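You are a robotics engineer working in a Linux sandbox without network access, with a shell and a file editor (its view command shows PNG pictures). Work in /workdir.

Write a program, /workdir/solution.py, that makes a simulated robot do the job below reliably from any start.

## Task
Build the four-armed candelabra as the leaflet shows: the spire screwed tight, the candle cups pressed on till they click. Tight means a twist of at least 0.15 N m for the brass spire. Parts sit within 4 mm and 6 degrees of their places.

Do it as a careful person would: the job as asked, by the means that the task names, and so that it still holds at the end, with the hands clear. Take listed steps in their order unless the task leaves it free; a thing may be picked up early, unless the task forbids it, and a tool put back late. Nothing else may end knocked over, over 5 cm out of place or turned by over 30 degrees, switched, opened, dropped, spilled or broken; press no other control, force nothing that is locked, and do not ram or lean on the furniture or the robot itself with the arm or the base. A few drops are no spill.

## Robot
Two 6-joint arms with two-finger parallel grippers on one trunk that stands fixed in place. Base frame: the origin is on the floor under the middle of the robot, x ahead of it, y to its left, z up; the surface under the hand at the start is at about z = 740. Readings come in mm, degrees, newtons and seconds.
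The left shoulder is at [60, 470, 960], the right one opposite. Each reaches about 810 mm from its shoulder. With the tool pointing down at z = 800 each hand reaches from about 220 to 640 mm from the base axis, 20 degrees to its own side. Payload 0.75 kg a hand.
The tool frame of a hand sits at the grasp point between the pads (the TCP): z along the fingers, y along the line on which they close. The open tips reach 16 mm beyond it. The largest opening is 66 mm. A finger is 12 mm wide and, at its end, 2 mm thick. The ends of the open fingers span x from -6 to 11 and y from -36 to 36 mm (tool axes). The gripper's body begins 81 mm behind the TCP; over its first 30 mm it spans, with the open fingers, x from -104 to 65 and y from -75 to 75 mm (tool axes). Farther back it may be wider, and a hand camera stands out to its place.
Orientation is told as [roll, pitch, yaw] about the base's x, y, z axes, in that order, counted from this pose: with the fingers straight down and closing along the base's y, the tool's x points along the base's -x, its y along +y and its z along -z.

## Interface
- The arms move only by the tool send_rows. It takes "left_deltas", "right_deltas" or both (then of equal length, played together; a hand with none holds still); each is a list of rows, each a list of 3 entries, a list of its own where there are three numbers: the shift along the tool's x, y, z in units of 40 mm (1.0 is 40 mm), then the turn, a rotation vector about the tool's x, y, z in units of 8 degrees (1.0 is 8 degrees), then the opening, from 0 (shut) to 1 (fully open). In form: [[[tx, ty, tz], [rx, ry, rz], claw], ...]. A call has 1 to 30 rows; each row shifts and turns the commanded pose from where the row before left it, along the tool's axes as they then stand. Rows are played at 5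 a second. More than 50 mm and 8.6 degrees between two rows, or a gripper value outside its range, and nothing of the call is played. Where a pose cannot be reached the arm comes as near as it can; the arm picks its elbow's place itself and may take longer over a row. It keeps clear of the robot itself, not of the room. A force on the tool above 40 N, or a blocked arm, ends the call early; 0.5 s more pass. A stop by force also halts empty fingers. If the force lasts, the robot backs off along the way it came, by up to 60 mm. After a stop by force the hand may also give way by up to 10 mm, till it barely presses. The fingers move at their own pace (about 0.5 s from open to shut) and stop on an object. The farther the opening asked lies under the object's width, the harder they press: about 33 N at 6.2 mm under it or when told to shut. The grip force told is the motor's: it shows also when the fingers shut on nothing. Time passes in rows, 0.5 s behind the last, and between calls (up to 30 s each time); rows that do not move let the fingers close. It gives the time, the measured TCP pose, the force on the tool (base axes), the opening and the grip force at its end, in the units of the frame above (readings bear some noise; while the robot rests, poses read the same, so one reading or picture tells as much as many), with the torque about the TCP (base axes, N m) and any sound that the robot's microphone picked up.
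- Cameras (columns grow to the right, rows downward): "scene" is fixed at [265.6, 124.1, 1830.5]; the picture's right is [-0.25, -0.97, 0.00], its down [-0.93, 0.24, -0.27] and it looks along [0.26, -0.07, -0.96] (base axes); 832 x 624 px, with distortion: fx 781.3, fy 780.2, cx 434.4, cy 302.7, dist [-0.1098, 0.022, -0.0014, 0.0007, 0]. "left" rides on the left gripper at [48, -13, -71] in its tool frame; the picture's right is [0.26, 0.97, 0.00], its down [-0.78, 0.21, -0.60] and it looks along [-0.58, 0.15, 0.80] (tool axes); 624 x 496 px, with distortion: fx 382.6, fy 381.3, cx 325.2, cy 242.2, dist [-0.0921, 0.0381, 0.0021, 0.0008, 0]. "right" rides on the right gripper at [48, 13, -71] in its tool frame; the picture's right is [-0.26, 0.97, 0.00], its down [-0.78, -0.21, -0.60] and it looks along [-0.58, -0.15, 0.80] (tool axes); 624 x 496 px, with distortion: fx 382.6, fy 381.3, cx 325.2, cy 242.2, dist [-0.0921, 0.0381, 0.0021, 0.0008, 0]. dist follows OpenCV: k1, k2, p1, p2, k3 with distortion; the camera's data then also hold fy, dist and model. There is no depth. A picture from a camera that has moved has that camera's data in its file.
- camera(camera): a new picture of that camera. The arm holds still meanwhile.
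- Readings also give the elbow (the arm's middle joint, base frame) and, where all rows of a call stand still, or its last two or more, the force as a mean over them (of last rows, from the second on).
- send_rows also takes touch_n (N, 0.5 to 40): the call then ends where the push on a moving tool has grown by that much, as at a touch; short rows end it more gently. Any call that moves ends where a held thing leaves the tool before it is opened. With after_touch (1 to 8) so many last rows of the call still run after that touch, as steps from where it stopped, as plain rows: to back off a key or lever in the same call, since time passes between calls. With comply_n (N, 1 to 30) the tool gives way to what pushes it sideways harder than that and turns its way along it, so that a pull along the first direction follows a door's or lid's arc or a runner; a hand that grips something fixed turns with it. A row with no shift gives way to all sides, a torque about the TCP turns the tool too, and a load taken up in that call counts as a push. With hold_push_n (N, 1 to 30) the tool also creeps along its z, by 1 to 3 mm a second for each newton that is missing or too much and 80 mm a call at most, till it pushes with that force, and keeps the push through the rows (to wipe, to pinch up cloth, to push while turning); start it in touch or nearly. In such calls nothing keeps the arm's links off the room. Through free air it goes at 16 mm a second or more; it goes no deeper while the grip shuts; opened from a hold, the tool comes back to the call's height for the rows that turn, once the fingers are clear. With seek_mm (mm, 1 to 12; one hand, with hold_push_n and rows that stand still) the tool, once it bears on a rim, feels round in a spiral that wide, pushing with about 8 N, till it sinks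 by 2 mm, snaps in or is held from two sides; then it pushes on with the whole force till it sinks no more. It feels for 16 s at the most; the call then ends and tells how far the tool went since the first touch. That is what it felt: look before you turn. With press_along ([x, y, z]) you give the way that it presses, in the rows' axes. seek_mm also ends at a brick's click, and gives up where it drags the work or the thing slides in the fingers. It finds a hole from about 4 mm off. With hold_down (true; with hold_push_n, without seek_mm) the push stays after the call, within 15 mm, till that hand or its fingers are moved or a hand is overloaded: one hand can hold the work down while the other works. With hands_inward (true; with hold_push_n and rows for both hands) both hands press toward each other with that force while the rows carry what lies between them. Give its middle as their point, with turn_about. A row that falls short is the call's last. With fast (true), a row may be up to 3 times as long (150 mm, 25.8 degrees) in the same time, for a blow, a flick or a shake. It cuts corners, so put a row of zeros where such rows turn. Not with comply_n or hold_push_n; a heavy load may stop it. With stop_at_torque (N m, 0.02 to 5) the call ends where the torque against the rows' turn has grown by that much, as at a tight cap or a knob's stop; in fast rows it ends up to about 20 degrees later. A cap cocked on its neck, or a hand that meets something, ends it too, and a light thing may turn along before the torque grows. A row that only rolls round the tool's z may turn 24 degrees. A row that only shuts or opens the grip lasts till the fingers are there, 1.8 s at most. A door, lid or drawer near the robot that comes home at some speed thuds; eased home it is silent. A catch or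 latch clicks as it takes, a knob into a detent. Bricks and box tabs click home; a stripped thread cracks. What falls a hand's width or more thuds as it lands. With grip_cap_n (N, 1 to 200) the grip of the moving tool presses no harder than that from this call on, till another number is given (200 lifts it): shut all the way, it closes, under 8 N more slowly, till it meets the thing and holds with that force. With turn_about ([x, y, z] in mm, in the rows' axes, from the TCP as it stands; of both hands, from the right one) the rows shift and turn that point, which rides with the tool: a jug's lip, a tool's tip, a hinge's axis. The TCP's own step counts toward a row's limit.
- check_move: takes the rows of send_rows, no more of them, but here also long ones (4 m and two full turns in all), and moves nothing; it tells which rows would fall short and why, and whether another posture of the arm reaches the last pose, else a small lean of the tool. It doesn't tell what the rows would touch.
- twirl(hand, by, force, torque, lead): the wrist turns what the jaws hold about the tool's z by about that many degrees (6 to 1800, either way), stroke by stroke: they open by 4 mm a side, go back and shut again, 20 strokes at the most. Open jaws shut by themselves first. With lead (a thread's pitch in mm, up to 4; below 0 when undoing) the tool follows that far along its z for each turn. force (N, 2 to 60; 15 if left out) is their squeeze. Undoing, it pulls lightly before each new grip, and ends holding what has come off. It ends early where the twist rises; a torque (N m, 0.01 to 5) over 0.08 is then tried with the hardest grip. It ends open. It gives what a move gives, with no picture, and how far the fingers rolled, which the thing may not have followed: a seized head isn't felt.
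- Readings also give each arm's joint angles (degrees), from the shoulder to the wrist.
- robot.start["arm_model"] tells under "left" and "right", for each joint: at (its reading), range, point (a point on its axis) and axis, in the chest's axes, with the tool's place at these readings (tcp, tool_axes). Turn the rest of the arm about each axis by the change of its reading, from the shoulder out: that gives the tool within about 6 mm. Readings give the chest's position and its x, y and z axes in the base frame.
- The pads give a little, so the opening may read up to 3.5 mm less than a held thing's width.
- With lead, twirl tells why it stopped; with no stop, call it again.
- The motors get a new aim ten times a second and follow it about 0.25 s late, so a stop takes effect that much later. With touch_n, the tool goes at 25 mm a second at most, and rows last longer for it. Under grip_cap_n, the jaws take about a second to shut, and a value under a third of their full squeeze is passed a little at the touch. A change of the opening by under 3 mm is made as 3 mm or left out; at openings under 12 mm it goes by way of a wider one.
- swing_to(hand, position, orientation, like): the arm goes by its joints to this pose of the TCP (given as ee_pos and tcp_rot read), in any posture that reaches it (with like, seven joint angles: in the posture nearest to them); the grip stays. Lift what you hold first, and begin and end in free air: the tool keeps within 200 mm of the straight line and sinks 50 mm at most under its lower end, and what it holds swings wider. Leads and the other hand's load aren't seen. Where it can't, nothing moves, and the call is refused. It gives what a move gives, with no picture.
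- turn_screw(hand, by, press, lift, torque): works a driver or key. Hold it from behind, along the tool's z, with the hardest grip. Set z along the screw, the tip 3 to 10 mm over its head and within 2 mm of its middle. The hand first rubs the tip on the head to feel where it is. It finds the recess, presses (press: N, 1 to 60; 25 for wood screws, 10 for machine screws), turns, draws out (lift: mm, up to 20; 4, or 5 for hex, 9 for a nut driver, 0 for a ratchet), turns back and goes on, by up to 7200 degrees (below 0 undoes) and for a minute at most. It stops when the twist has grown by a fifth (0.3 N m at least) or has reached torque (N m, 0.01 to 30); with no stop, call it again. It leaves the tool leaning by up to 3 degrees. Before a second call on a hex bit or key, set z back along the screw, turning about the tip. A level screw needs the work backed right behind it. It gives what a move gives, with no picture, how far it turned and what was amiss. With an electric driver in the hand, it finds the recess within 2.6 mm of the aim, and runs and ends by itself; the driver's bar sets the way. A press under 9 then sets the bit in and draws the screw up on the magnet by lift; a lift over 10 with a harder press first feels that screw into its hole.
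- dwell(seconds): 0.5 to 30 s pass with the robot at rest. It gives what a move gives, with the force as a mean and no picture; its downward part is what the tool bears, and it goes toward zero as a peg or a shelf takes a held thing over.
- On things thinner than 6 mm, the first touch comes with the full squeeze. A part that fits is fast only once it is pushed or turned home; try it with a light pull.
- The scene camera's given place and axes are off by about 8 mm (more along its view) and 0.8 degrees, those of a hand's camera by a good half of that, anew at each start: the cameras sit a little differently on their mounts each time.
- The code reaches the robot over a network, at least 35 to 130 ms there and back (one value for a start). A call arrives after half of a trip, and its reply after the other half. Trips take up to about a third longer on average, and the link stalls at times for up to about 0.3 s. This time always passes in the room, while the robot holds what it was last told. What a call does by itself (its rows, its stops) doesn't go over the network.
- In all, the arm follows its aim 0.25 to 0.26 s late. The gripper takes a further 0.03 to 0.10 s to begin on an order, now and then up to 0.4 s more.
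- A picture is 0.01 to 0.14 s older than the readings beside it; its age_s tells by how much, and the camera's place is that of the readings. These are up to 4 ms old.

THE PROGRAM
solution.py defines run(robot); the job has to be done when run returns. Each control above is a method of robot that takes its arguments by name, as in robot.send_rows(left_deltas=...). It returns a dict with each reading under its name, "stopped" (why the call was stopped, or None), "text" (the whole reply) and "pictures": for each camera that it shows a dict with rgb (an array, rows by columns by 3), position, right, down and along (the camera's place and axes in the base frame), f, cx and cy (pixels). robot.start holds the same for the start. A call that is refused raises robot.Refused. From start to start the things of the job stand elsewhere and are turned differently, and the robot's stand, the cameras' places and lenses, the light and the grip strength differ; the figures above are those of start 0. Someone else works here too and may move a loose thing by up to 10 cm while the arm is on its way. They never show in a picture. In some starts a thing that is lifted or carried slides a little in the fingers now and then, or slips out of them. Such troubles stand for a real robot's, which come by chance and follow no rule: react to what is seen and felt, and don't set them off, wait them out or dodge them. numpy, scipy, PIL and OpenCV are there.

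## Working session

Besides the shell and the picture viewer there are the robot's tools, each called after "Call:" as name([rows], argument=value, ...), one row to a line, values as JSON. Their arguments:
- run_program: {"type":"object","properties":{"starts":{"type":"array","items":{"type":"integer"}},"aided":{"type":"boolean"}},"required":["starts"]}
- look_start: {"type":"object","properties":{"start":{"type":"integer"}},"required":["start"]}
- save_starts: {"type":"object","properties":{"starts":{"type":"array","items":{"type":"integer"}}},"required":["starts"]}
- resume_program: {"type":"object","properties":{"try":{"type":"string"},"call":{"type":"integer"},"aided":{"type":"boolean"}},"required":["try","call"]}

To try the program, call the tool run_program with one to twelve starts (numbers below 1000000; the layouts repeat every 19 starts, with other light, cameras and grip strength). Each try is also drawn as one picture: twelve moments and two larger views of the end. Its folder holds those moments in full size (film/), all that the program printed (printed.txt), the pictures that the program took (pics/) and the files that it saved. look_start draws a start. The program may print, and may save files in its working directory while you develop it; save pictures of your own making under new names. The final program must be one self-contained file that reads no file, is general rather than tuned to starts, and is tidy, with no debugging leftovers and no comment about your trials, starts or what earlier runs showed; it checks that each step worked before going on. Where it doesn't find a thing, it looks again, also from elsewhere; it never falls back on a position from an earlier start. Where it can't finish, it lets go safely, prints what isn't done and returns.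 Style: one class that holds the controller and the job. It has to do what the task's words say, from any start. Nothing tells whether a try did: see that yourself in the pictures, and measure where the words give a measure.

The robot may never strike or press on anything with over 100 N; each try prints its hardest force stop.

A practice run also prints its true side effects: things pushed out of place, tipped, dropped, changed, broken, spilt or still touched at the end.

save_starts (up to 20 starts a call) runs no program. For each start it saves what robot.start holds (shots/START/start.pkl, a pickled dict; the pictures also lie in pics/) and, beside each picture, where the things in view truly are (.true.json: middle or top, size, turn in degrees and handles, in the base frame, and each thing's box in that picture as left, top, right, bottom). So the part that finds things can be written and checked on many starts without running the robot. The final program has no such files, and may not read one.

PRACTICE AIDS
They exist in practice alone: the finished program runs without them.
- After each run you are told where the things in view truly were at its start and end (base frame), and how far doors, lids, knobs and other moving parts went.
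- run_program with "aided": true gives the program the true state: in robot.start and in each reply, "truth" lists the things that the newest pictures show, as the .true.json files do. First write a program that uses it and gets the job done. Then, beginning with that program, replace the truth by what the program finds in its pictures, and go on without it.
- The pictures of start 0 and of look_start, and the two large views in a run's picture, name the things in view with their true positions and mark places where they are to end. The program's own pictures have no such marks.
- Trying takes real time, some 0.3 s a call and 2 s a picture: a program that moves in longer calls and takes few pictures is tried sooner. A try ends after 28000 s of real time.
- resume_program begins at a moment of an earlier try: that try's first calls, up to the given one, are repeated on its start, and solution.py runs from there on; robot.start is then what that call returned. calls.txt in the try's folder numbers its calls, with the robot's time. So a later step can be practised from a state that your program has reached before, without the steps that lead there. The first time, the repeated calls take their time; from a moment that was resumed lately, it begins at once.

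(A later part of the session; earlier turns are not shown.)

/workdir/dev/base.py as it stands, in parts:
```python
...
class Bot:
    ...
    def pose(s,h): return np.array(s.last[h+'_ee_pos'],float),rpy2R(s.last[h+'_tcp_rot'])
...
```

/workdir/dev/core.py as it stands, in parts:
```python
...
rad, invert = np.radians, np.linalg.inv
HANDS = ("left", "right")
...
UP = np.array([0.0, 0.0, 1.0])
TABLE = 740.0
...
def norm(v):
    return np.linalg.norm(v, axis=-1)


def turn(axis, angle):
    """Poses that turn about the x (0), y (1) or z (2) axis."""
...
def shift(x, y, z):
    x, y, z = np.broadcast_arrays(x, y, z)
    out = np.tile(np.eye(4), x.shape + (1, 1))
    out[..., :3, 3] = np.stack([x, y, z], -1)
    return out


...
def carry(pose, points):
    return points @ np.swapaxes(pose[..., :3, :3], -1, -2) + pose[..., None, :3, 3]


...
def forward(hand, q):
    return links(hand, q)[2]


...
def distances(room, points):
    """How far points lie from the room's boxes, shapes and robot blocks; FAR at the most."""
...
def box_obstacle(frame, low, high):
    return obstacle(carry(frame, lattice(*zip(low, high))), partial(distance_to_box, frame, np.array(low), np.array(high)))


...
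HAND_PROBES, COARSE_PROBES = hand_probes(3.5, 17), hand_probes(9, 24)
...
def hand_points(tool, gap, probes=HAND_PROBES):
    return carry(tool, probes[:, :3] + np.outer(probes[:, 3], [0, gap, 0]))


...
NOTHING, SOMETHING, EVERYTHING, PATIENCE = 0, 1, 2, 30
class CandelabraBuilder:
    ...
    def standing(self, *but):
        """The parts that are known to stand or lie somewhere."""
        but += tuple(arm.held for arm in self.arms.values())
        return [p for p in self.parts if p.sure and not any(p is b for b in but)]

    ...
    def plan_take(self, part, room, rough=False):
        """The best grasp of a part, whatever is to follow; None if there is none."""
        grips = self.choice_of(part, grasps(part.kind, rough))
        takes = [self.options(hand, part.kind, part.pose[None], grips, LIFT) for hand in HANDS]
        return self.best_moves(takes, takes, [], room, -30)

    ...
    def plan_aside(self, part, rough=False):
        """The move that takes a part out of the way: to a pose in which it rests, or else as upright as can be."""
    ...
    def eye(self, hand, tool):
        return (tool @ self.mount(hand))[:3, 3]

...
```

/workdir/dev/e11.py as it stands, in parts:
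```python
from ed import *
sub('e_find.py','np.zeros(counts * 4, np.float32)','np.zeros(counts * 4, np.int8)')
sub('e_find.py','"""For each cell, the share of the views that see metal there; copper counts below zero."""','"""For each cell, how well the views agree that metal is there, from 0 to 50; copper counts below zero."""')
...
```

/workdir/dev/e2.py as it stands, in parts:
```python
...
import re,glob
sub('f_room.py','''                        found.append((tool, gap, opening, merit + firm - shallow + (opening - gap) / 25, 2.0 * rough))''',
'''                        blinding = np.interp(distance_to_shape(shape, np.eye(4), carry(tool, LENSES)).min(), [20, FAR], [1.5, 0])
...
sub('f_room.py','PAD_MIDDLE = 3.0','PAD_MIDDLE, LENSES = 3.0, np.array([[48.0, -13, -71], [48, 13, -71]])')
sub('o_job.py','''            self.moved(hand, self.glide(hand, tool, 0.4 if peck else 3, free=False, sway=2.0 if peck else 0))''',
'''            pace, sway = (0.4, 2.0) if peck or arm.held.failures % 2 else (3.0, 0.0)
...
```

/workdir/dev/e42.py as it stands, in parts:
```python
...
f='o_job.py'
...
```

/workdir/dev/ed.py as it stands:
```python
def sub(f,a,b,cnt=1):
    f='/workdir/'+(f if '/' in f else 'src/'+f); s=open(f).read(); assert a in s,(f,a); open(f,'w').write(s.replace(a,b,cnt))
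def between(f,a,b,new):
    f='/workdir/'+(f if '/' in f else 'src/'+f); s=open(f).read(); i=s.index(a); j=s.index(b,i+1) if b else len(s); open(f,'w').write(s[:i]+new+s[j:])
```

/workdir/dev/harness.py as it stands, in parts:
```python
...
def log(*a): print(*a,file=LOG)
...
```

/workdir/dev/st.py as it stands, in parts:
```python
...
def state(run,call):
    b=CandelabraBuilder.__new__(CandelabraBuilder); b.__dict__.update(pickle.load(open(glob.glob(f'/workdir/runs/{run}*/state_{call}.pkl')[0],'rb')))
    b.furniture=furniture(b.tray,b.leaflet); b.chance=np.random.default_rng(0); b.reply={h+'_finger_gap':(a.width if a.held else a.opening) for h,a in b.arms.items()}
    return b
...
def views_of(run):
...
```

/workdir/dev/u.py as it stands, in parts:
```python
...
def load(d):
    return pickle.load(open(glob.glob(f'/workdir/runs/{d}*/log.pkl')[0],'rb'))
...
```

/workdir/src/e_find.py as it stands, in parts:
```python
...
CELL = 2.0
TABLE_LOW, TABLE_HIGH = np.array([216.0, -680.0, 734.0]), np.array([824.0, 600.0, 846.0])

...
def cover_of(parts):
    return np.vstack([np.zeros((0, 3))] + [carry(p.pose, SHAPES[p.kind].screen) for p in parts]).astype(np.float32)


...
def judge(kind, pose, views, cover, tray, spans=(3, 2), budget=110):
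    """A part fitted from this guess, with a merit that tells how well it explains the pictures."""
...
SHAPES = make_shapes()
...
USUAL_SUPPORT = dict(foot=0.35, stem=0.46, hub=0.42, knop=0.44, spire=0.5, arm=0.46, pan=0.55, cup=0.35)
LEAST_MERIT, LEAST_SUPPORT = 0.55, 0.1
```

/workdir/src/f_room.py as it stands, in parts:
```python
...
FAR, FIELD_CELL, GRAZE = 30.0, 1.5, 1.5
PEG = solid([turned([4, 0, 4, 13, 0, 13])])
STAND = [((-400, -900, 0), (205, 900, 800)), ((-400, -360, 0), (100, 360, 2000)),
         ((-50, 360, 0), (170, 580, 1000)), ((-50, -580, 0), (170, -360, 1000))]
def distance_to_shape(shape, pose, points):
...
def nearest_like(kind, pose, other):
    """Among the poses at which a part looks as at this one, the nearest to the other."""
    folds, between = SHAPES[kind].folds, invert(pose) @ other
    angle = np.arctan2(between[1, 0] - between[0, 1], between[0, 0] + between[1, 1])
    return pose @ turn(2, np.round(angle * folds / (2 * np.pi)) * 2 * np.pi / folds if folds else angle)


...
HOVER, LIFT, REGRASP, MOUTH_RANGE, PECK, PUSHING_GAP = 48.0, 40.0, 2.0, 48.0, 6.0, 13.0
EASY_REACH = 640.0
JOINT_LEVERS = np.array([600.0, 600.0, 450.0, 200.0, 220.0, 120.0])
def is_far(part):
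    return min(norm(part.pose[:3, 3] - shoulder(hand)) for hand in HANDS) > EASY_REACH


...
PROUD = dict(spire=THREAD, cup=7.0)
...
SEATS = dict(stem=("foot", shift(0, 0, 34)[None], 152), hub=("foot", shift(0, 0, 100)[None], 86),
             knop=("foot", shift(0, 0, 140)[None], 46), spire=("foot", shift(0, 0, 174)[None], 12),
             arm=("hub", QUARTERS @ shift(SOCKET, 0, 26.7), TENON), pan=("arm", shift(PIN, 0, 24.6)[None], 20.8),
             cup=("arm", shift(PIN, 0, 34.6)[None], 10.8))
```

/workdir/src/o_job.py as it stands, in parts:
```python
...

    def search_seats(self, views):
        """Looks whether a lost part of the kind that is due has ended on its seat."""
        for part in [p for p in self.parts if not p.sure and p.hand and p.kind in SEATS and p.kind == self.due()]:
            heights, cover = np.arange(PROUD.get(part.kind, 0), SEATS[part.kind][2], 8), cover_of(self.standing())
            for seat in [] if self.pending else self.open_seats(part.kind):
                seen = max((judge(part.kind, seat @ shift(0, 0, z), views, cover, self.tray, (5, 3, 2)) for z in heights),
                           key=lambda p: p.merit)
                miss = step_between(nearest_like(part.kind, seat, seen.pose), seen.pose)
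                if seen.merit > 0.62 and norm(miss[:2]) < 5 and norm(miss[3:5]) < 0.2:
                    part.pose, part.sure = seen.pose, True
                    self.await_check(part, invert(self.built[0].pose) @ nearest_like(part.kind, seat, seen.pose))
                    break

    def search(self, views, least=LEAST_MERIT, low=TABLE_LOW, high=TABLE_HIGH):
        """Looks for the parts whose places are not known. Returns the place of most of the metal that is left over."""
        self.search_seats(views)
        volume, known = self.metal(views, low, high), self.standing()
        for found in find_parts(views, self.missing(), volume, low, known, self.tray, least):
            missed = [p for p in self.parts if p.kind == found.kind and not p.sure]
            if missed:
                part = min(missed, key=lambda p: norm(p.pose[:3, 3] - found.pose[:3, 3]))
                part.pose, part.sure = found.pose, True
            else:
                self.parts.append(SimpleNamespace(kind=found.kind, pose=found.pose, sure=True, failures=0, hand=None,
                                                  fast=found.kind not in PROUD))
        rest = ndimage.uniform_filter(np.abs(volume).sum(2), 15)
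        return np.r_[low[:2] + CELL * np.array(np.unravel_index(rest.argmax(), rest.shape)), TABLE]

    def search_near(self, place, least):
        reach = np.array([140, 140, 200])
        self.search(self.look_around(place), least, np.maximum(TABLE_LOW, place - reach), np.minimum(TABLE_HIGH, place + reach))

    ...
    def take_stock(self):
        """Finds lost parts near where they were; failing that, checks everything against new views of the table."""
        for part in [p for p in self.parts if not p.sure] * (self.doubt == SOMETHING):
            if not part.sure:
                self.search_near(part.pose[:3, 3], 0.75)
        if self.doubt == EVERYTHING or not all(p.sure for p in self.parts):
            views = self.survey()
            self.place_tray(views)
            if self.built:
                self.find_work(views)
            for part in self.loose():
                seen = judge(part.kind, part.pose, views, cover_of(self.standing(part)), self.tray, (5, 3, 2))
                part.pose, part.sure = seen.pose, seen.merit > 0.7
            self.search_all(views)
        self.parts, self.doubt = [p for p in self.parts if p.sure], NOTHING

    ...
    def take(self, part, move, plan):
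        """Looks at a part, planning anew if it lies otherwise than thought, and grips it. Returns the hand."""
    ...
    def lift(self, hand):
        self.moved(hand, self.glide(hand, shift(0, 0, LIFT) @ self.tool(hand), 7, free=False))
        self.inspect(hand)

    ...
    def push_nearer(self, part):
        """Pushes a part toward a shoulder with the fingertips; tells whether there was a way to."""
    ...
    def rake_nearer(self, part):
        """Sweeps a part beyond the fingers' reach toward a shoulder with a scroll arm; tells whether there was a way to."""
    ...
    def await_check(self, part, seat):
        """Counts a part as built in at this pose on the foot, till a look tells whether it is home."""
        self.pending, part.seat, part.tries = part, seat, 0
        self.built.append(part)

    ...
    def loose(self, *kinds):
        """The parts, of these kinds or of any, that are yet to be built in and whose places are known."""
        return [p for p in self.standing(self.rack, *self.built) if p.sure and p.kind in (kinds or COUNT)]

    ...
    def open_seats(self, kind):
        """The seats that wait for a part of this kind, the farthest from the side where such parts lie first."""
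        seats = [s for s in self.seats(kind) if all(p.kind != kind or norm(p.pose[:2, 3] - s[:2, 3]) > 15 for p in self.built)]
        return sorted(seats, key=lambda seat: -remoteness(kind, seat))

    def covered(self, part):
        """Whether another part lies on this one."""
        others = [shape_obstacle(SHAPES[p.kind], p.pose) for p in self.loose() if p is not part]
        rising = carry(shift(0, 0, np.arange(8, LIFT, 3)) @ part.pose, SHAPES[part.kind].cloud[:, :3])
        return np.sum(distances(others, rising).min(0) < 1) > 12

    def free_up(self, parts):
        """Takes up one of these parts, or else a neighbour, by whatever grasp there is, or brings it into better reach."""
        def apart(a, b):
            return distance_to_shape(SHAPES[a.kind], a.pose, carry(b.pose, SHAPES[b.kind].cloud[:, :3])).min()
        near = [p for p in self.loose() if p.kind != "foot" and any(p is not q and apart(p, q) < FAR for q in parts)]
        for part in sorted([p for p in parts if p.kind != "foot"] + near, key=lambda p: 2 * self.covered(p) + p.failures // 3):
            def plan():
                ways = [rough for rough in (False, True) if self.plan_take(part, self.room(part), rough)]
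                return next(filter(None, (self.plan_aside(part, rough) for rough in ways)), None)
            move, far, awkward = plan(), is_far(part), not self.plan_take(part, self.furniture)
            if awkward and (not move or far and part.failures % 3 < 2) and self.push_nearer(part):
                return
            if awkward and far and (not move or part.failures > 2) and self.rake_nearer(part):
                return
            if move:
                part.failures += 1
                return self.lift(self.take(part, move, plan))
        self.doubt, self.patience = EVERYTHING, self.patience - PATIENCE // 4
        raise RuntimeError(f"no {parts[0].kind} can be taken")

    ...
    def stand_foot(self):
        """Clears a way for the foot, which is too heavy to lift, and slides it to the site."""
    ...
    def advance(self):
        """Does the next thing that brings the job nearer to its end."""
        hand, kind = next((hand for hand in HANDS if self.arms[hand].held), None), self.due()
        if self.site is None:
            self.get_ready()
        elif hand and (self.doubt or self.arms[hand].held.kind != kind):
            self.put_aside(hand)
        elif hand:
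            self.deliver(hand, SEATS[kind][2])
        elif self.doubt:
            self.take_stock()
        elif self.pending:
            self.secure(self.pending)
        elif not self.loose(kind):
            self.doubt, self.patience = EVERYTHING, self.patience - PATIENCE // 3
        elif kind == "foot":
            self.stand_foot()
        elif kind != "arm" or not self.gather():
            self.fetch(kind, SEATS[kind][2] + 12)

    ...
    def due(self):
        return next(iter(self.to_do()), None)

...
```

View /workdir/view/f.png

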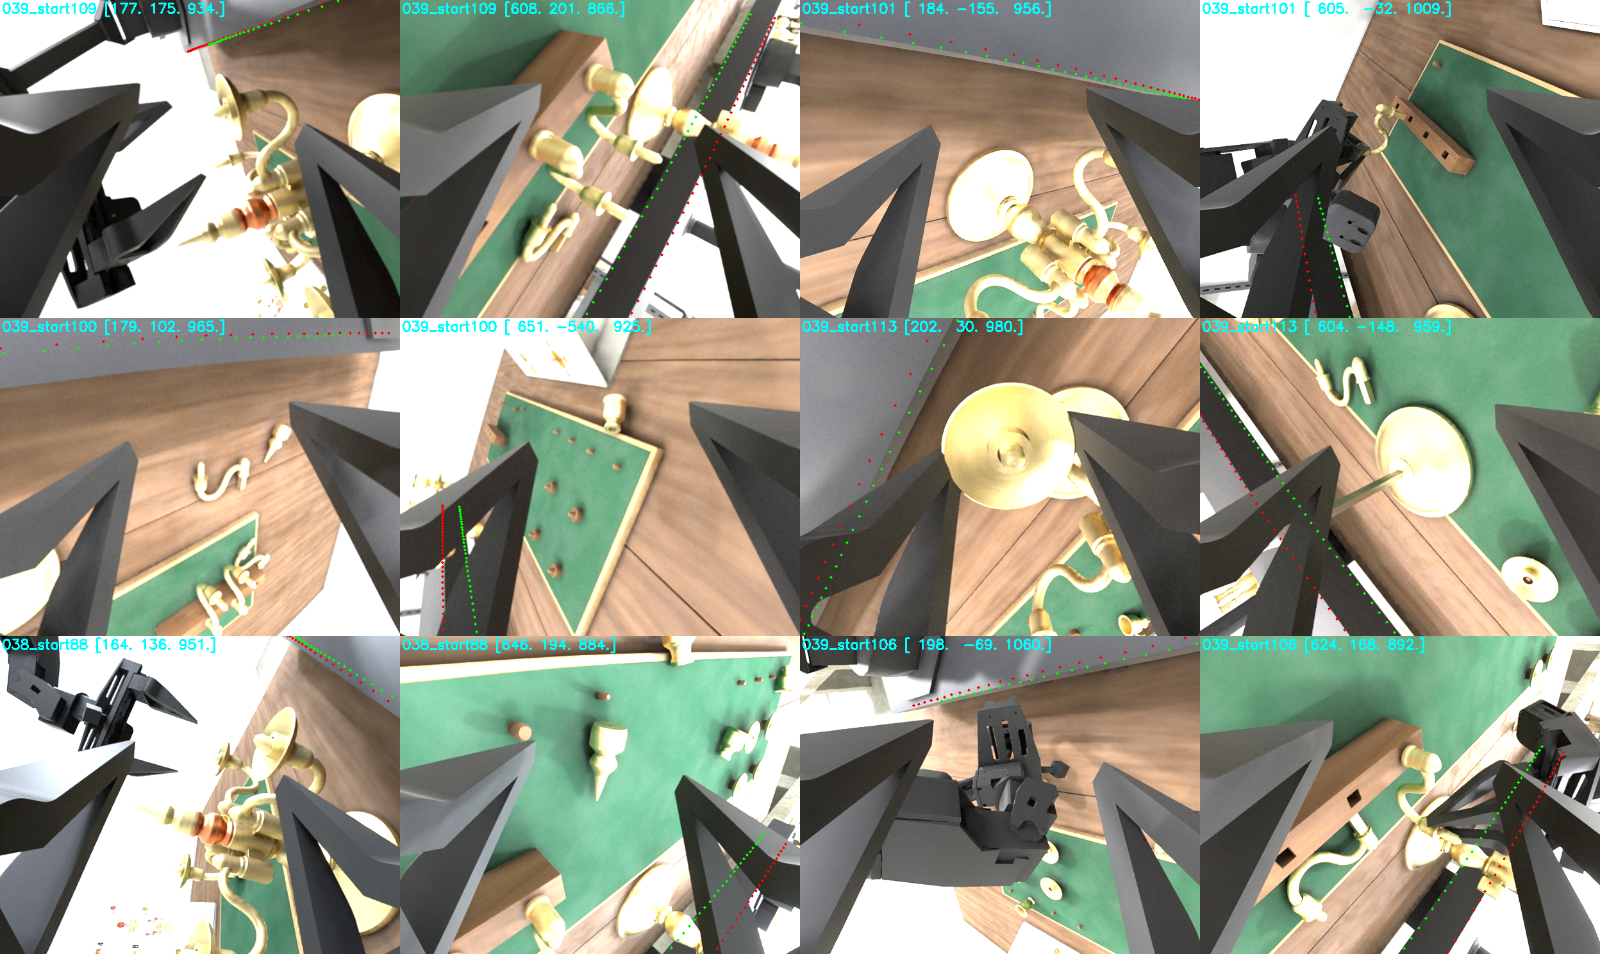

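```bash
cd /workdir/dev && cat > z10.py <<'EOF'
from st import *
room=[box_obstacle(np.eye(4),(-400,-900,780),(191,900,840))]
for d in sorted(glob.glob('/workdir/runs/03[89]_*')):
    run=d.split('/')[-1]; L=load(run); out=[]
    for h in HANDS:
        Q=np.array([c[4][h][0] for c in L['calls']])+L['arms'][h].errors[:6]; N=np.array([c[0] for c in L['calls']])
        D=distances(room,hand_points(forward(h,Q),50,COARSE_PROBES)).min(1)
        out+=[(int(n),h[0],round(float(x))) for n,x in zip(N[D<8],D[D<8])]
    print(run,out[:10])
EOF
python z10.py; grep -h "STOP" ../runs/03[6-9]*/log.txt | sed 's/^\[[0-9]*\] *//; s/row [0-9]*//' | cut -c1-110 | sort | uniq -c
```

```text
038_start76 [(544, 'l', 1)]
038_start79 []
038_start84 []
038_start85 []
038_start86 [(106, 'l', -3), (107, 'l', -2), (108, 'l', -9), (109, 'l', -9)]
038_start88 [(1342, 'l', 7), (1345, 'l', 7), (1346, 'l', 7), (1349, 'l', 7), (1352, 'l', 7), (1353, 'l', 7), (1354, 'l', 7), (1355, 'l', 7), (1356, 'l', 7), (1357, 'l', 7)]
038_start89 [(933, 'r', 5), (938, 'r', 4)]
038_start91 [(432, 'l', 4), (433, 'l', 4)]
038_start92 []
038_start93 []
039_start100 [(281, 'l', 6), (282, 'l', 6), (774, 'l', -7), (775, 'l', -6), (952, 'l', 8), (953, 'l', 8), (954, 'l', 7), (957, 'l', 7), (958, 'l', 7), (961, 'l', 7)]
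039_start101 []
039_start102 []
039_start105 [(107, 'l', -2), (108, 'l', -10), (109, 'l', -10), (584, 'l', -12), (585, 'l', -16), (586, 'l', -16), (587, 'l', -16)]
039_start106 [(502, 'l', 7), (503, 'l', 7), (504, 'l', 7), (505, 'l', 7), (515, 'l', -5), (516, 'l', -4), (871, 'r', 8), (872, 'r', 7), (873, 'r', -1), (874, 'r', -2)]
039_start109 []
039_start113 []
039_start96 []
039_start97 []
039_start99 []
      8 STOP send_rows stopped in  (left hand): the held thing left the tool; the commanded pose is now the measured o
     26 STOP send_rows stopped in  (left hand): the torque grew by the amount asked; the commanded pose is now the mea
      4 STOP send_rows stopped in  (right hand): the held thing left the tool; the commanded pose is now the measured 
     16 STOP send_rows stopped in  (right hand): the torque grew by the amount asked; the commanded pose is now the me
```

```bash
cd /workdir/dev && cat sim.py; head -c 2500 sim_a.txt; cat mk.sh; cat full.py; cat sum.sh; grep -E "^\[(10[0-9]|58[0-9])\]" ../runs/039_start105/log.txt | cut -c1-150
```

```text
from ps import *
import sys
class Sim(CandelabraBuilder):
    def say(self,*a): self.log.append(' '.join(str(x) for x in a))
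    def take(self,part,move,plan):
        a=self.arms[move.hand]; a.grip=invert(move.grasp); a.width,a.release,a.firm,a.held=move.width,move.opening,move.firm,part; part.hand=move.hand
        pin=part.kind=='arm' and norm(invert(a.grip)[:2,3])>40
        self.say(f'{part.kind}:{move.hand[0]}{move.score:.1f}'+('' if move.firm else '(rough)')+'P'*int(pin)); return move.hand
    def lift(self,h): self.arms[h].held.pose=shift(0,0,LIFT)@self.arms[h].held.pose
    def set_down(self,h,pose):
        p=self.arms[h].held; p.pose=pose; self.arms[h].held=None; self.say(f'>({pose[0,3]:.0f},{pose[1,3]:.0f}{"U" if p.kind=="arm" and pose[2,2]>.99 else ""})')
    def install(self,h,goal,slide):
        p=self.arms[h].held; p.pose=goal; p.fast=True; self.arms[h].held=None; self.built.append(p); self.say('|')
    def shove(self,part,h,tool,slide):
        self.say('SHOVE',part.kind,h[0],slide.round(),tilt(tool)); part.pose=rested(part.kind,shift(*slide*(1-15/norm(slide)))@part.pose,self.tray); part.failures+=1
        if self.arms[h].held: self.arms[h].held.pose=shift(*slide)@shift(0,0,HOVER)@tool@self.arms[h].grip; self.say('RAKED')
    def travel(self,*a): pass
    def grip(self,*a): pass
    def inspect(self,*a): return 0
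    def take_stock(self):
        self.say('STOCK'); self.doubt=0
        for p in self.parts: p.sure=True
    def park(self,h): return True
    def attempt(self,step,*a):
        try: step(*a)
        except Trouble as t: self.say('TROUBLE',t)
    def stand_foot(self):
        foot=self.loose('foot')[0]; r=self.rng; foot.pose=shift(*r.uniform(-8,8,2),0)@self.site@turn(2,rad(r.uniform(-8,8))); self.built.append(foot)
        for p in self.loose():
            if norm(carry(p.pose,SHAPES[p.kind].cloud[:,:3])[:,:2]-self.site[:2,3]).min()<105: self.say('clear',p.kind); p.pose=self.rests(p,RESTS[p.kind],180)[0]
def make(n):
    b=fresh(n,Sim); b.log=[]; b.pending=None; b.patience=PATIENCE; b.rng=np.random.default_rng(n)
    for p in b.parts[1:]: p.fast=p.kind not in PROUD; p.hand=None
    return b
if __name__=='__main__':
  for n in map(int,sys.argv[1:]):
    t=time.time(); b=make(n+19); b.build(); print(n,f'{time.time()-t:.0f}s',' '.join(b.log),flush=True)
The candelabra is built.
0 53s stem:l0.6 | hub:l0.6 | knop:r0.5 | spire:l-4.7 >(247,133) spire:l-2.8 >(275,140) spire:l-0.5 | arm:r-4.3 >(298,-288) arm:r-1.1P | arm:l-0.7P | arm:l-4.9 >(372,292) arm:l-0.9P | arm:l-2.6P >(513,232U) arm:l0.3 | pan:r0.6 | pan:r0.8 | pan:r0.9 | pan:r0.9 | cup:r0.7 | cup:r0.6 | cup:r-0.0 | cup:r0.7 |
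The candelabra is built.
2 66s stem:l0.9 | hub:l0.5 | knop:l0.6 | spire:l-5.0 >(335,309) spire:l-2.9 >(290,140) spire:l-0.5 | arm:l-0.3P | arm:l-0.5P | arm:l-2.6P >(510,324U) arm:l-0.2P | arm:l-5.8P >(309,308) arm:l-2.6P >(511,274U) arm:l0.2 | pan:r0.7 | pan:r0.8 | pan:r0.9 | pan:r0.9 | cup:r-0.0 | cup:r0.4 | cup:l-2.8 >(322,267) cup:l0.7 | cup:r0.6 |
The candelabra is built.
4 39s stem:l0.9 | hub:l0.5 | knop:l0.6 | spire:l-4.6 >(321,255) spire:l-2.7 >(275,140) spire:l-0.5 | arm:r-0.5P | arm:l-0.2P | arm:l-0.2P | arm:l-0.8P | pan:r0.5 | pan:r0.8 | pan:r0.9 | pan:r0.9 | cup:l-0.1 | cup:r-1.4 | cup:l-3.6 >(326,264) cup:l0.7 | cup:r-2.0 >(326,-284) cup:r0.7 |
The candelabra is built.
6 41s stem:l0.8 | hub:l0.6 | knop:r0.5 | SHOVE spire l [-90. -52.  -1.] 50 spire:l-2.9 >(290,140) spire:l-0.3 | arm:l-0.3P | arm:l-0.5P | arm:l-0.6P | arm:l-7.5P >(317,314) arm:l-2.5P >(522,270U) arm:l0.2 | pan:r0.7 | pan:r0.8 | pan:r0.9 | pan:r0.9 | cup:r0.5 | cup:r0.8 | cup:r0.4 | cup:l-4.8 >(470,19) cup:r0.5 |
The candelabra is built.
8 35s stem:l0.4 | hub:l0.1 | knop:l-0.3 | spire:r-5.5 >(342,-328) spire:r-2.9 >(290,-180) spire:r-0.6 | arm:l-0.3P | arm:l-0.3P | arm:l-0.8P | arm:l-1.4P | pan:r0.6 | pan:r0.8 | pan:r0.9 | pan:r0.9 | cup:r0.3 | cup:r0.5 | cup:r-0.1 | cup:r0.3 |
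The candelabra is built.
10 50s clear arm stem:l0.2 | hub:l0.4 | knop:l0.5 | spire:r-3.0 >(335,-300) spire:r-0.7 | arm:r-1.4P | arm:l-0.2P | arm:l-2.9P >(519,221U) arm:l-0.2P | arm:l-3.0 >(344,317) TROUBLE the arm may have tipped STOCK arm:l-0.1P >(519,221U) arm:l1.1P | pan:r0.7 | pan:r0.8 | pan:r0.8 | pan:r0.9 | cup:r-1.3 >(330,-282) cup:r0.7 | cup:r0.9 | cup:r0.6 | cup:l-1.4(rough) >(335,261) cup:l0.8 |
The candelabra is built.
12 40s stem:l0.7 | hub:l0.6 | knop:l-0.6 | spire:l-4.1 >(290,140) spire:l-0.5 | arm:l-0.4P | arm:l-0.2P | arm:l-2.6P >(518,271U) arm:l-0.2P | arm:l-6.2 >(361,252) arm:l-2.7P >(518,271U) arm:l0.2 | pan:r0.7 | pan:r0.8 | pan:r0.9 | pan:r0.9 | cup:l0.5 | cup:r0.6 | cup:r0.4 | cup:r-1.1 |
The candelabra is built.
14 54s stem:l-0.9 >(352,309) stem:l0.7 | hub:l0.6 | knop:r0.2 | spire:r-6.2 >(315,-280) spire:r-2.8 >(290,-180) spire:r-0.6 | arm:l-0.7P | arm:l-0.2P#!/bin/bash
cd /workdir; cat src/[a-y]_*.py > dev/core.py
if [ -n "$1" ]; then (echo 'import os; os.environ["OPENBLAS_NUM_THREADS"]="1"'; cat dev/core.py dev/harness.py "$@") > solution.py; else cat dev/core.py src/z_run.py > solution.py; fi
python3 -m py_compile solution.py
def run(robot): drive(robot,stop=lambda b:b.troubles>=14 or b.reply['time_s']>3800)
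#!/bin/bash
for p in "$@"; do for d in /workdir/runs/$p*; do echo "== $(basename $d)"; grep -E "TROUBLE|Traceback|Error|END|STOP|SOUND (thud|crack)|search|SWITCH" $d/log.txt | cut -c1-${W:-190} | head -${N:-30}; done; done
[100] foot [ 0.9 -1.2 -0.3][ 0.  -0.   0.1] 1 sup 0.41 [ 0.4  1.1 -1.6][-0.5 -0.2 -0. ]
[100] take stem [358. 184. 761.] left tilt 19 at [-5.  0. 31.] w 35.9 score -0.1 seat t=415
[106]   refit stem [0.98, 0.95, 0.18, 1.01] [ 0.5 -0.2  1.5][-0.   0.9  0.2] low 0.9
[109]   gripped 36.7
[580]   held arm gap 14.8 moved 11.9 sup 0.30/335 max 0.31  [2.8 0.6 3.4][-0.9 -9.9  2.6]
[581]   set down [314. 247. 747.] tool 31 lean 90
[583]   held arm gap 14.8 moved 2.9 sup 0.31/165 max 0.31  [-0.3 -0.4 -0.4][ 1.4 -2.2  1.2]
[585]   let go gap 14.8
[588] take arm [314. 248. 746.] left tilt 20 at [72. 10. 21.] w 16.0 score -3.2 rest t=1520
```

```bash
cd /workdir/dev && cp -r ../src src_bak3 && cat > e_x.py <<'EOF'
from ed import *
sub('f_room.py','STAND = [((-400, -900, 0), (205, 900, 800)),','STAND = [((-400, -900, 0), (193, 900, 841)),')
sub('e_find.py','np.array([216.0, -680.0, 734.0])','np.array([184.0, -680.0, 734.0])')
between('o_job.py','    def search_seats(self, views):','    def search(self, views,','''    def search_seats(self, views):
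        """Looks whether a lost part of the kind that is due has ended on its seat, or hangs askew on the seat's mouth."""
        for part in [p for p in self.parts if not p.sure and p.hand and p.kind in SEATS and p.kind == self.due()]:
            slide, cover, ways = SEATS[part.kind][2], cover_of(self.standing()), turn(2, np.arange(6) * np.pi / 3)
            guesses = [*shift(0, 0, np.arange(PROUD.get(part.kind, 0), slide, 8)),
                       *shift(0, 0, slide - 3) @ ways @ turn(0, rad(32)) @ invert(ways)]
            for seat in [] if self.pending else self.open_seats(part.kind):
                seen = max((judge(part.kind, seat @ guess, views, cover, self.tray, (5, 3, 2)) for guess in guesses),
                           key=lambda p: p.merit)
                if seen.merit > SEAT_MERIT and norm(seen.pose[:2, 3] - seat[:2, 3]) < 7:
                    part.pose, part.sure = seen.pose, True
                    self.await_check(part, invert(self.built[0].pose) @ nearest_like(part.kind, seat, seen.pose))
                    break

''')
sub('e_find.py','LEAST_MERIT, LEAST_SUPPORT = 0.55, 0.1','LEAST_MERIT, SEAT_MERIT, LEAST_SUPPORT = 0.55, 0.4, 0.1')
EOF
cat ed.py; python e_x.py && cd .. && bash dev/mk.sh dev/full.py && grep -n "def search" -A3 src/o_job.py | head -30
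cd dev; cat > z11.py <<'EOF'
from st import *
import re,sys
def best(b,kind,seat,views):
    slide, cover, ways = SEATS[kind][2], cover_of(b.standing()), turn(2, np.arange(6) * np.pi / 3)
    guesses = [*shift(0, 0, np.arange(PROUD.get(kind, 0), slide, 8)),*shift(0, 0, slide - 3) @ ways @ turn(0, rad(32)) @ invert(ways)]
    s=max((judge(kind, seat @ g, views, cover, b.tray, (5, 3, 2)) for g in guesses),key=lambda p: p.merit)
    d=(invert(seat)@s.pose); return f'{s.merit:.2f}[{norm(d[:2,3]):.0f},{d[2,3]:.0f},{np.degrees(np.arccos(min(1,d[2,2]))):.0f}]'
for d in sorted(glob.glob('/workdir/runs/03[789]_*'))[int(sys.argv[1])::2]:
    run=d.split('/')[-1]; txt=open(d+'/log.txt').read()
    ev=re.findall(r'\[(\d+)\] STOCK (\d)\n(?:.*\n)*?\[(\d+)\] search',txt)
    if not ev: continue
    get,keys=views_of(run)
    for a,k,e in ev:
        a,e=int(a),int(e)
        S=[int(f.split('_')[-1][:-4]) for f in glob.glob(d+'/state_*.pkl')]
        b=state(run,a if k=='1' and a in S else min(s for s in S if s>=e))
        if not b.built: continue
        kind=b.due(); views=[get(x) for x in keys if a<x<=e]
        for p in b.parts:
            if p.kind==kind and not any(p is q for q in b.built): pass
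        out=[best(b,kind,s,views) for s in b.open_seats(kind)] if kind in SEATS else []
        last=b.built[-1]; pos=''
        if last.kind in SEATS:
            b.built=b.built[:-1]; last.sure=False; pos=last.kind+' '+best(b,last.kind,last.pose,views)
        print(run,a,k,len(views),'empty',kind,*out,'| on',pos,flush=True)
EOF
python z11.py 0 > /tmp/a.txt & python z11.py 1 > /tmp/b.txt; wait; cat /tmp/a.txt /tmp/b.txt
```

```text
def sub(f,a,b,cnt=1):
    f='/workdir/'+(f if '/' in f else 'src/'+f); s=open(f).read(); assert a in s,(f,a); open(f,'w').write(s.replace(a,b,cnt))
def between(f,a,b,new):
    f='/workdir/'+(f if '/' in f else 'src/'+f); s=open(f).read(); i=s.index(a); j=s.index(b,i+1) if b else len(s); open(f,'w').write(s[:i]+new+s[j:])
89:    def search_seats(self, views):
90-        """Looks whether a lost part of the kind that is due has ended on its seat, or hangs askew on the seat's mouth."""
91-        for part in [p for p in self.parts if not p.sure and p.hand and p.kind in SEATS and p.kind == self.due()]:
92-            slide, cover, ways = SEATS[part.kind][2], cover_of(self.standing()), turn(2, np.arange(6) * np.pi / 3)
--
103:    def search(self, views, least=LEAST_MERIT, low=TABLE_LOW, high=TABLE_HIGH):
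104-        """Looks for the parts whose places are not known. Returns the place of most of the metal that is left over."""
105-        self.search_seats(views)
106-        volume, known = self.metal(views, low, high), self.standing()
--
118:    def search_near(self, place, least):
119-        reach = np.array([140, 140, 200])
120-        self.search(self.look_around(place), least, np.maximum(TABLE_LOW, place - reach), np.minimum(TABLE_HIGH, place + reach))
121-
122:    def search_all(self, views):
123-        """Searches the whole table, and looks more closely wherever metal is left over while a part is missing."""
124-        for least in (0.7, 0.62, LEAST_MERIT):
125-            place = self.search(views, least)
037_start75 958 2 15 empty cup 0.32[3,9,7] | on cup 0.54[2,6,3]
037_start89 956 1 7 empty cup 0.21[1,7,4] | on cup 0.75[1,5,3]
038_start89 1375 1 7 empty cup 0.14[3,8,33] | on cup 0.73[2,3,3]
038_start92 851 1 7 empty pan 0.05[2,18,30] | on pan 0.58[2,-0,1]
039_start100 210 2 15 empty spire 0.00[3,6,31] | on knop 0.80[1,0,0]
039_start100 281 1 7 empty spire 0.00[1,10,34] | on knop 0.61[1,0,2]
039_start100 1118 1 4 empty cup 0.20[4,10,35] | on cup 0.73[2,4,0]
039_start106 290 2 15 empty spire 0.05[3,7,32] | on knop 0.69[2,-1,3]
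039_start106 335 2 15 empty spire 0.04[2,4,5] | on knop 0.73[3,-1,4]
039_start106 382 1 7 empty spire 0.09[3,9,32] | on knop 0.57[3,0,3]
039_start106 412 2 15 empty spire 0.05[3,7,5] | on knop 0.66[2,-0,3]
039_start106 813 2 15 empty arm 0.04[2,20,29] 0.05[3,19,35] 0.07[2,12,33] | on arm 0.42[2,2,2]
039_start113 115 1 7 empty stem 0.16[2,150,36] | on 
039_start113 330 1 7 empty spire 0.12[3,12,40] | on knop 0.65[2,14,3]
039_start113 411 1 7 empty spire 0.07[4,11,40] | on knop 0.59[3,-2,2]
039_start113 485 1 7 empty spire 0.13[4,12,41] | on knop 0.55[1,8,3]
039_start113 1350 2 15 empty cup 0.21[4,11,40] | on cup 0.44[2,7,1]
039_start97 613 1 7 empty arm 0.12[3,11,5] | on arm 0.62[1,-1,1]
037_start77 682 1 7 empty arm 0.14[3,17,36] | on arm 0.45[0,1,2]
037_start82 76 1 7 empty stem 0.03[4,54,5] | on 
037_start84 222 1 7 empty spire 0.06[4,8,33] | on knop 0.60[2,7,2]
037_start84 322 2 15 empty spire 0.04[3,8,24] | on knop 0.70[1,0,1]
037_start84 406 2 15 empty spire 0.03[2,8,25] | on knop 0.70[1,0,1]
037_start87 296 2 15 empty spire 0.08[3,4,25] | on knop 0.72[1,-1,0]
037_start87 363 2 15 empty spire 0.08[2,4,26] | on knop 0.74[0,-0,0]
037_start87 409 1 7 empty spire 0.12[2,8,28] | on knop 0.54[1,8,3]
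037_start87 432 1 7 empty spire 0.13[1,8,28] | on knop 0.53[1,8,3]
037_start87 478 2 15 empty spire 0.08[2,4,26] | on knop 0.70[1,-0,1]
038_start79 923 2 15 empty cup 0.31[1,9,33] | on cup 0.59[3,2,1]
038_start88 211 1 7 empty knop 0.00[2,-1,2] | on hub 0.57[0,-0,0]
038_start88 528 2 15 empty spire | on spire 0.47[1,10,5]
038_start88 706 2 15 empty arm 0.08[3,-2,5] 0.03[4,19,29] 0.08[1,17,31] 0.12[1,17,30] | on spire 0.71[1,0,1]
039_start101 718 1 7 empty pan 0.49[1,16,42] 0.04[5,0,14] | on pan 0.57[3,7,1]
039_start101 810 1 7 empty pan 0.57[1,17,33] 0.06[2,0,8] | on pan 0.69[1,-1,1]
039_start101 974 2 15 empty pan 0.11[3,16,34] | on pan 0.58[1,18,6]
039_start101 1059 2 15 empty pan 0.10[4,16,31] | on pan 0.58[1,18,8]
039_start109 730 1 7 empty pan 0.05[1,-1,3] 0.06[1,20,42] 0.06[1,8,14] 0.05[1,1,2] | on arm 0.41[1,-2,1]
039_start109 865 2 15 empty pan 0.09[2,17,28] | on pan 0.55[1,-0,4]
039_start109 901 2 15 empty pan 0.08[1,17,31] | on pan 0.55[1,-0,4]
039_start109 934 2 15 empty pan 0.08[1,17,30] | on pan 0.56[1,-0,4]
039_start99 896 2 15 empty cup 0.33[4,10,40] | on cup 0.47[2,7,2]
```

```bash
cd /workdir/dev && cat > e_x.py <<'EOF'
from ed import *
sub('o_job.py','if seen.merit > SEAT_MERIT and','if seen.merit > SEAT_MERIT + 0.02 * part.failures and')
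sub('e_find.py','0.55, 0.4, 0.1','0.55, 0.36, 0.1')
sub('o_job.py','''            if not part.sure:
                self.search_near(part.pose[:3, 3], 0.75)
''','''            seats = self.open_seats(part.kind) if part.kind in SEATS else []
            mouths = [s[:3, 3] + SEATS[part.kind][2] * UP for s in seats if norm(s[:2, 3] - part.pose[:2, 3]) < 40]
            for place in [np.r_[part.pose[:2, 3], TABLE]] + mouths:
                if not part.sure:
                    self.search_near(place, 0.75)
''')
between('o_job.py','    def free_up(self, parts):','    def stand_foot(self):','''    def dislodge(self, part):
        """Takes up a part by whatever grasp there is, or brings it into better reach; tells whether there was a way to."""
        def plan():
            ways = [rough for rough in (False, True) if self.plan_take(part, self.room(part), rough)]
            return next(filter(None, (self.plan_aside(part, rough) for rough in ways)), None)

        move, far, awkward = plan(), is_far(part), not self.plan_take(part, self.furniture)
        if awkward and (not move or far and part.failures % 3 < 2) and self.push_nearer(part):
            return True
        if awkward and far and (not move or part.failures > 2) and self.rake_nearer(part):
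            return True
        part.failures += 1
        if move:
            self.lift(self.take(part, move, plan))
        return bool(move)

    def free_up(self, parts):
        """Dislodges one of these parts, or else a neighbour."""
        def apart(a, b):
            return distance_to_shape(SHAPES[a.kind], a.pose, carry(b.pose, SHAPES[b.kind].cloud[:, :3])).min()

        near = [p for p in self.loose(*SEATS) if any(p is not q and apart(p, q) < FAR for q in parts)]
        movable = [p for p in parts if p.kind != "foot"] + near
        if not any(self.dislodge(p) for p in sorted(movable, key=lambda p: 2 * self.covered(p) + p.failures // 3)):
            self.doubt, self.patience = EVERYTHING, self.patience - PATIENCE // 4
            raise RuntimeError(f"no {parts[0].kind} can be taken")

    def clear_site(self):
        """Takes up a part that lies by the foot, before more is built over it; tells whether it did."""
        def apart(part):
            return norm(carry(part.pose, SHAPES[part.kind].inner)[:, :2] - self.built[0].pose[:2, 3]).min()

        return any(self.dislodge(p) for p in self.loose() if p.failures < 6 and apart(p) < UNDER_ARMS)

    def gather(self):
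        """Brings a cup or pan that no grasp reaches nearer, while there is still a scroll arm to rake with; tells whether it did."""
        stranded = [p for p in self.loose("pan", "cup") if self.due() == "arm" and is_far(p) and p.failures < 3
                    and not any(self.plan_take(p, self.furniture, rough) for rough in (False, True))]
        return any(self.push_nearer(part) or self.rake_nearer(part) for part in stranded)

''')
sub('o_job.py','''        elif kind != "arm" or not self.gather():''','''        elif not (self.clear_site() or self.gather()):''')
sub('f_room.py','EASY_REACH = 640.0','EASY_REACH, UNDER_ARMS = 640.0, 92.0')
EOF
python e_x.py && cd .. && bash dev/mk.sh dev/full.py && cd dev && grep -n "Trouble" sim.py ps.py u.py | head; cat ps.py u.py
```

```text
sim.py:26:        except Trouble as t: self.say('TROUBLE',t)
from st import *
def fresh(n,cls=CandelabraBuilder):
    parts,tray,leaflet=pickle.load(open(f'/workdir/surv/{n}_det.pkl','rb'))
    b=cls.__new__(cls); b.tray,b.leaflet=tray,leaflet; b.furniture=furniture(tray,leaflet); b.chance=np.random.default_rng(0)
    b.rack=SimpleNamespace(kind='rack',pose=tray@RACK_PLACE,sure=True)
    b.parts=[b.rack]+[SimpleNamespace(kind=p[0],pose=p[1],sure=True,failures=0) for p in parts]; b.built=[]
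    b.arms={h:SimpleNamespace(q=PARK.copy(),errors=np.zeros(14),held=None,grip=None,opening=OPEN,load=0,mount=np.eye(4)) for h in HANDS}
    b.reply={h+'_finger_gap':OPEN for h in HANDS}; b.doubt=0; b.faults=[]; b.tight=False
    place=(tray@shift(-TRAY_HALF[0]-88,10-tray[1,3],0))[:3,3]; b.site=facing(tray[:3,2],np.array([1.,0,0]),place)
    return b
if __name__=='__main__':
  for n in range(19,38):
    b=fresh(n)
    for p in b.loose():
        sh=SHAPES[p.kind]; m=carry(p.pose,sh.middle[None])[0]; low=over_floor(b.tray,carry(p.pose,sh.cloud[:,:3])).min()
        if m[0]>600 and carry(invert(b.tray),m[None])[0,0]>105 and abs(m[1])<330 or p.pose[2,2]<-0.5 or p.kind in('hub','pan') and p.pose[2,2]<0.97:
            a=b.plan_take(p,b.room(p)); r=None if a else b.plan_take(p,b.room(p),True)
            print(n%19,p.kind,m.round(),'axis',np.array2string(p.pose[:3,2],precision=2),'tray edge',(carry(invert(b.tray),m[None])[0,0]-TRAY_HALF[0]).round(),'leaflet',carry(invert(b.leaflet),m[None])[0,:2].round(),'firm' if a else 'rough' if r else 'NONE',round((a or r).score,1) if a or r else '',flush=True)
import os; os.environ["OPENBLAS_NUM_THREADS"]="1"
import sys,pickle,time,json,glob; sys.path.insert(0,'/workdir/dev')
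from core import *
from sheet import sheet
np.set_printoptions(precision=1, suppress=True, linewidth=200)
def load(d):
    return pickle.load(open(glob.glob(f'/workdir/runs/{d}*/log.pkl')[0],'rb'))
def bgr(v): return np.ascontiguousarray(v.rgb[...,::-1])
def builder(L):
    b=CandelabraBuilder.__new__(CandelabraBuilder); b.arms=L['arms']; b.scene_errors=L['scene']; b.casts={c:colour_cast([v for v in L['views'][:19] if v.camera==c]) for c in ('scene',)+HANDS}; return b
def oldviews(run,b):
    out={}
    for f in sorted(glob.glob(f'/workdir/runs/{run}/pics/*.png')):
        j=json.load(open(f[:-4]+'.json')); cam=f[:-4].split('_')[-1]
        if cam=='scene': continue
        told=told_camera_pose(j); T=told@invert(b.arms[cam].mount)
        qs=[inverse(cam,T,s) for s in (1,-1)]
        v=SimpleNamespace(camera=cam,rgb=cv2.imread(f)[...,::-1].copy(),lens=np.array([[j['f'],0,j['cx']],[0,j['fy'],j['cy']],[0,0,1.]]),dist=np.array(j['dist'],float),told=told,motors={cam:qs[0],OTHER[cam]:PARK},gaps={h:66 for h in HANDS},maps=None,qs=qs)
        out[int(os.path.basename(f)[:3])]=b.locate(v)
    return out
def ortho(v,frame,xr,yr,sc=8,grid=5):
    """picture resampled on the frame's x-z plane"""
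    xs=np.arange(xr[0],xr[1],1/sc); zs=np.arange(yr[1],yr[0],-1/sc)
    X,Z=np.meshgrid(xs,zs); p,_=project(v,carry(frame,np.c_[X.ravel(),0*X.ravel(),Z.ravel()]))
    im=cv2.remap(bgr(v),p.reshape(X.shape+(2,)).astype(np.float32),None,cv2.INTER_CUBIC); o=im.copy()
    for x in range(int(np.ceil(xr[0]/grid))*grid,int(xr[1]),grid):
        i=int((x-xr[0])*sc); o[:,i]=(255,0,0) if x%10 else (0,0,255)
        if x%10==0: cv2.putText(im,str(x),(i-8,12),0,.4,(0,0,0),1); cv2.putText(o,str(x),(i-8,12),0,.4,(0,0,0),1)
    for z in range(int(np.ceil(yr[0]/grid))*grid+grid,int(yr[1]),grid):
        i=int((yr[1]-z)*sc); o[i]=(255,0,0) if z%10 else (0,0,255)
        if z%10==0: cv2.putText(im,str(z),(0,i),0,.4,(0,0,0),1); cv2.putText(o,str(z),(0,i),0,.4,(0,0,0),1)
    return cv2.addWeighted(im,.65,o,.35,0)
def ray(v,px):
    return unit(np.c_[undistort(v,px),np.ones(len(px))]@v.pose[:3,:3].T)
def onplane(v,px,z):
    r=ray(v,np.array(px,float)); e=v.pose[:3,3]; return e+r*((np.asarray(z)-e[2])/r[:,2])[:,None]
def loadb(d):
    L=load(d); b=builder(L)
    for v in L['views']: v.maps=[]; b.locate(v)
    return L,b
def overlay(v,items,size=300,pad=1.15,cover=None,whole=False):
    """items: (shape,pose); crop round the first"""
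    sh,T=items[0]; c,d=project(v,carry(T,sh.middle[None])); r=sh.reach*v.lens[0,0]/d[0]*pad if not isinstance(pad,tuple) else 0
    if isinstance(pad,tuple): c,d=project(v,carry(T,np.array([pad[:3]],float))); r=pad[3]*v.lens[0,0]/d[0]
    s=size/2/r; M=np.array([[s,0,size/2-s*c[0,0]],[0,s,size/2-s*c[0,1]]]); sz=(size,size)
    if whole: s=whole; M=np.array([[s,0,(s-1)/2],[0,s,(s-1)/2]],float); sz=(int(v.rgb.shape[1]*s),int(v.rgb.shape[0]*s))
    im=cv2.warpAffine(bgr(v),M,sz,flags=cv2.INTER_CUBIC)
    for sh,T in items:
        P,A,O=outline(sh,carry(invert(T),v.pose[None,:3,3])[0],int(max(150,size*.9)) if not isinstance(pad,tuple) else 5000); P=carry(T,P); ok=in_sight(v,P,cover)
        for p,o in zip(project(v,P[ok])[0]@M[:,:2].T+M[:,2],O[ok]): cv2.circle(im,(int(p[0]*16),int(p[1]*16)),14,(0,0,255) if o else (255,0,255),-1,cv2.LINE_AA,4)
    return im
def seen_share(v,sh,T): return in_sight(v,carry(T,sh.cloud[::7,:3])).mean()
KIND={'candelabra foot':'foot','baluster stem':'stem','four-way hub':'hub','copper knop':'knop','brass spire':'spire','scroll arm':'arm','drip pan':'pan','candle cup':'cup'}
def surv(n):
    L=pickle.load(open(f'/workdir/surv/{n}.pkl','rb')); b=builder(L)
    for v in L['views']: v.maps=[]; b.locate(v)
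    T=[]
    for v in L['views']:
        for t in (v.truth or []):
            if not any(norm(np.subtract(t['centre'],o['centre']))<5 for o in T): T.append(t)
    L['truth']=T
    return L,b
```

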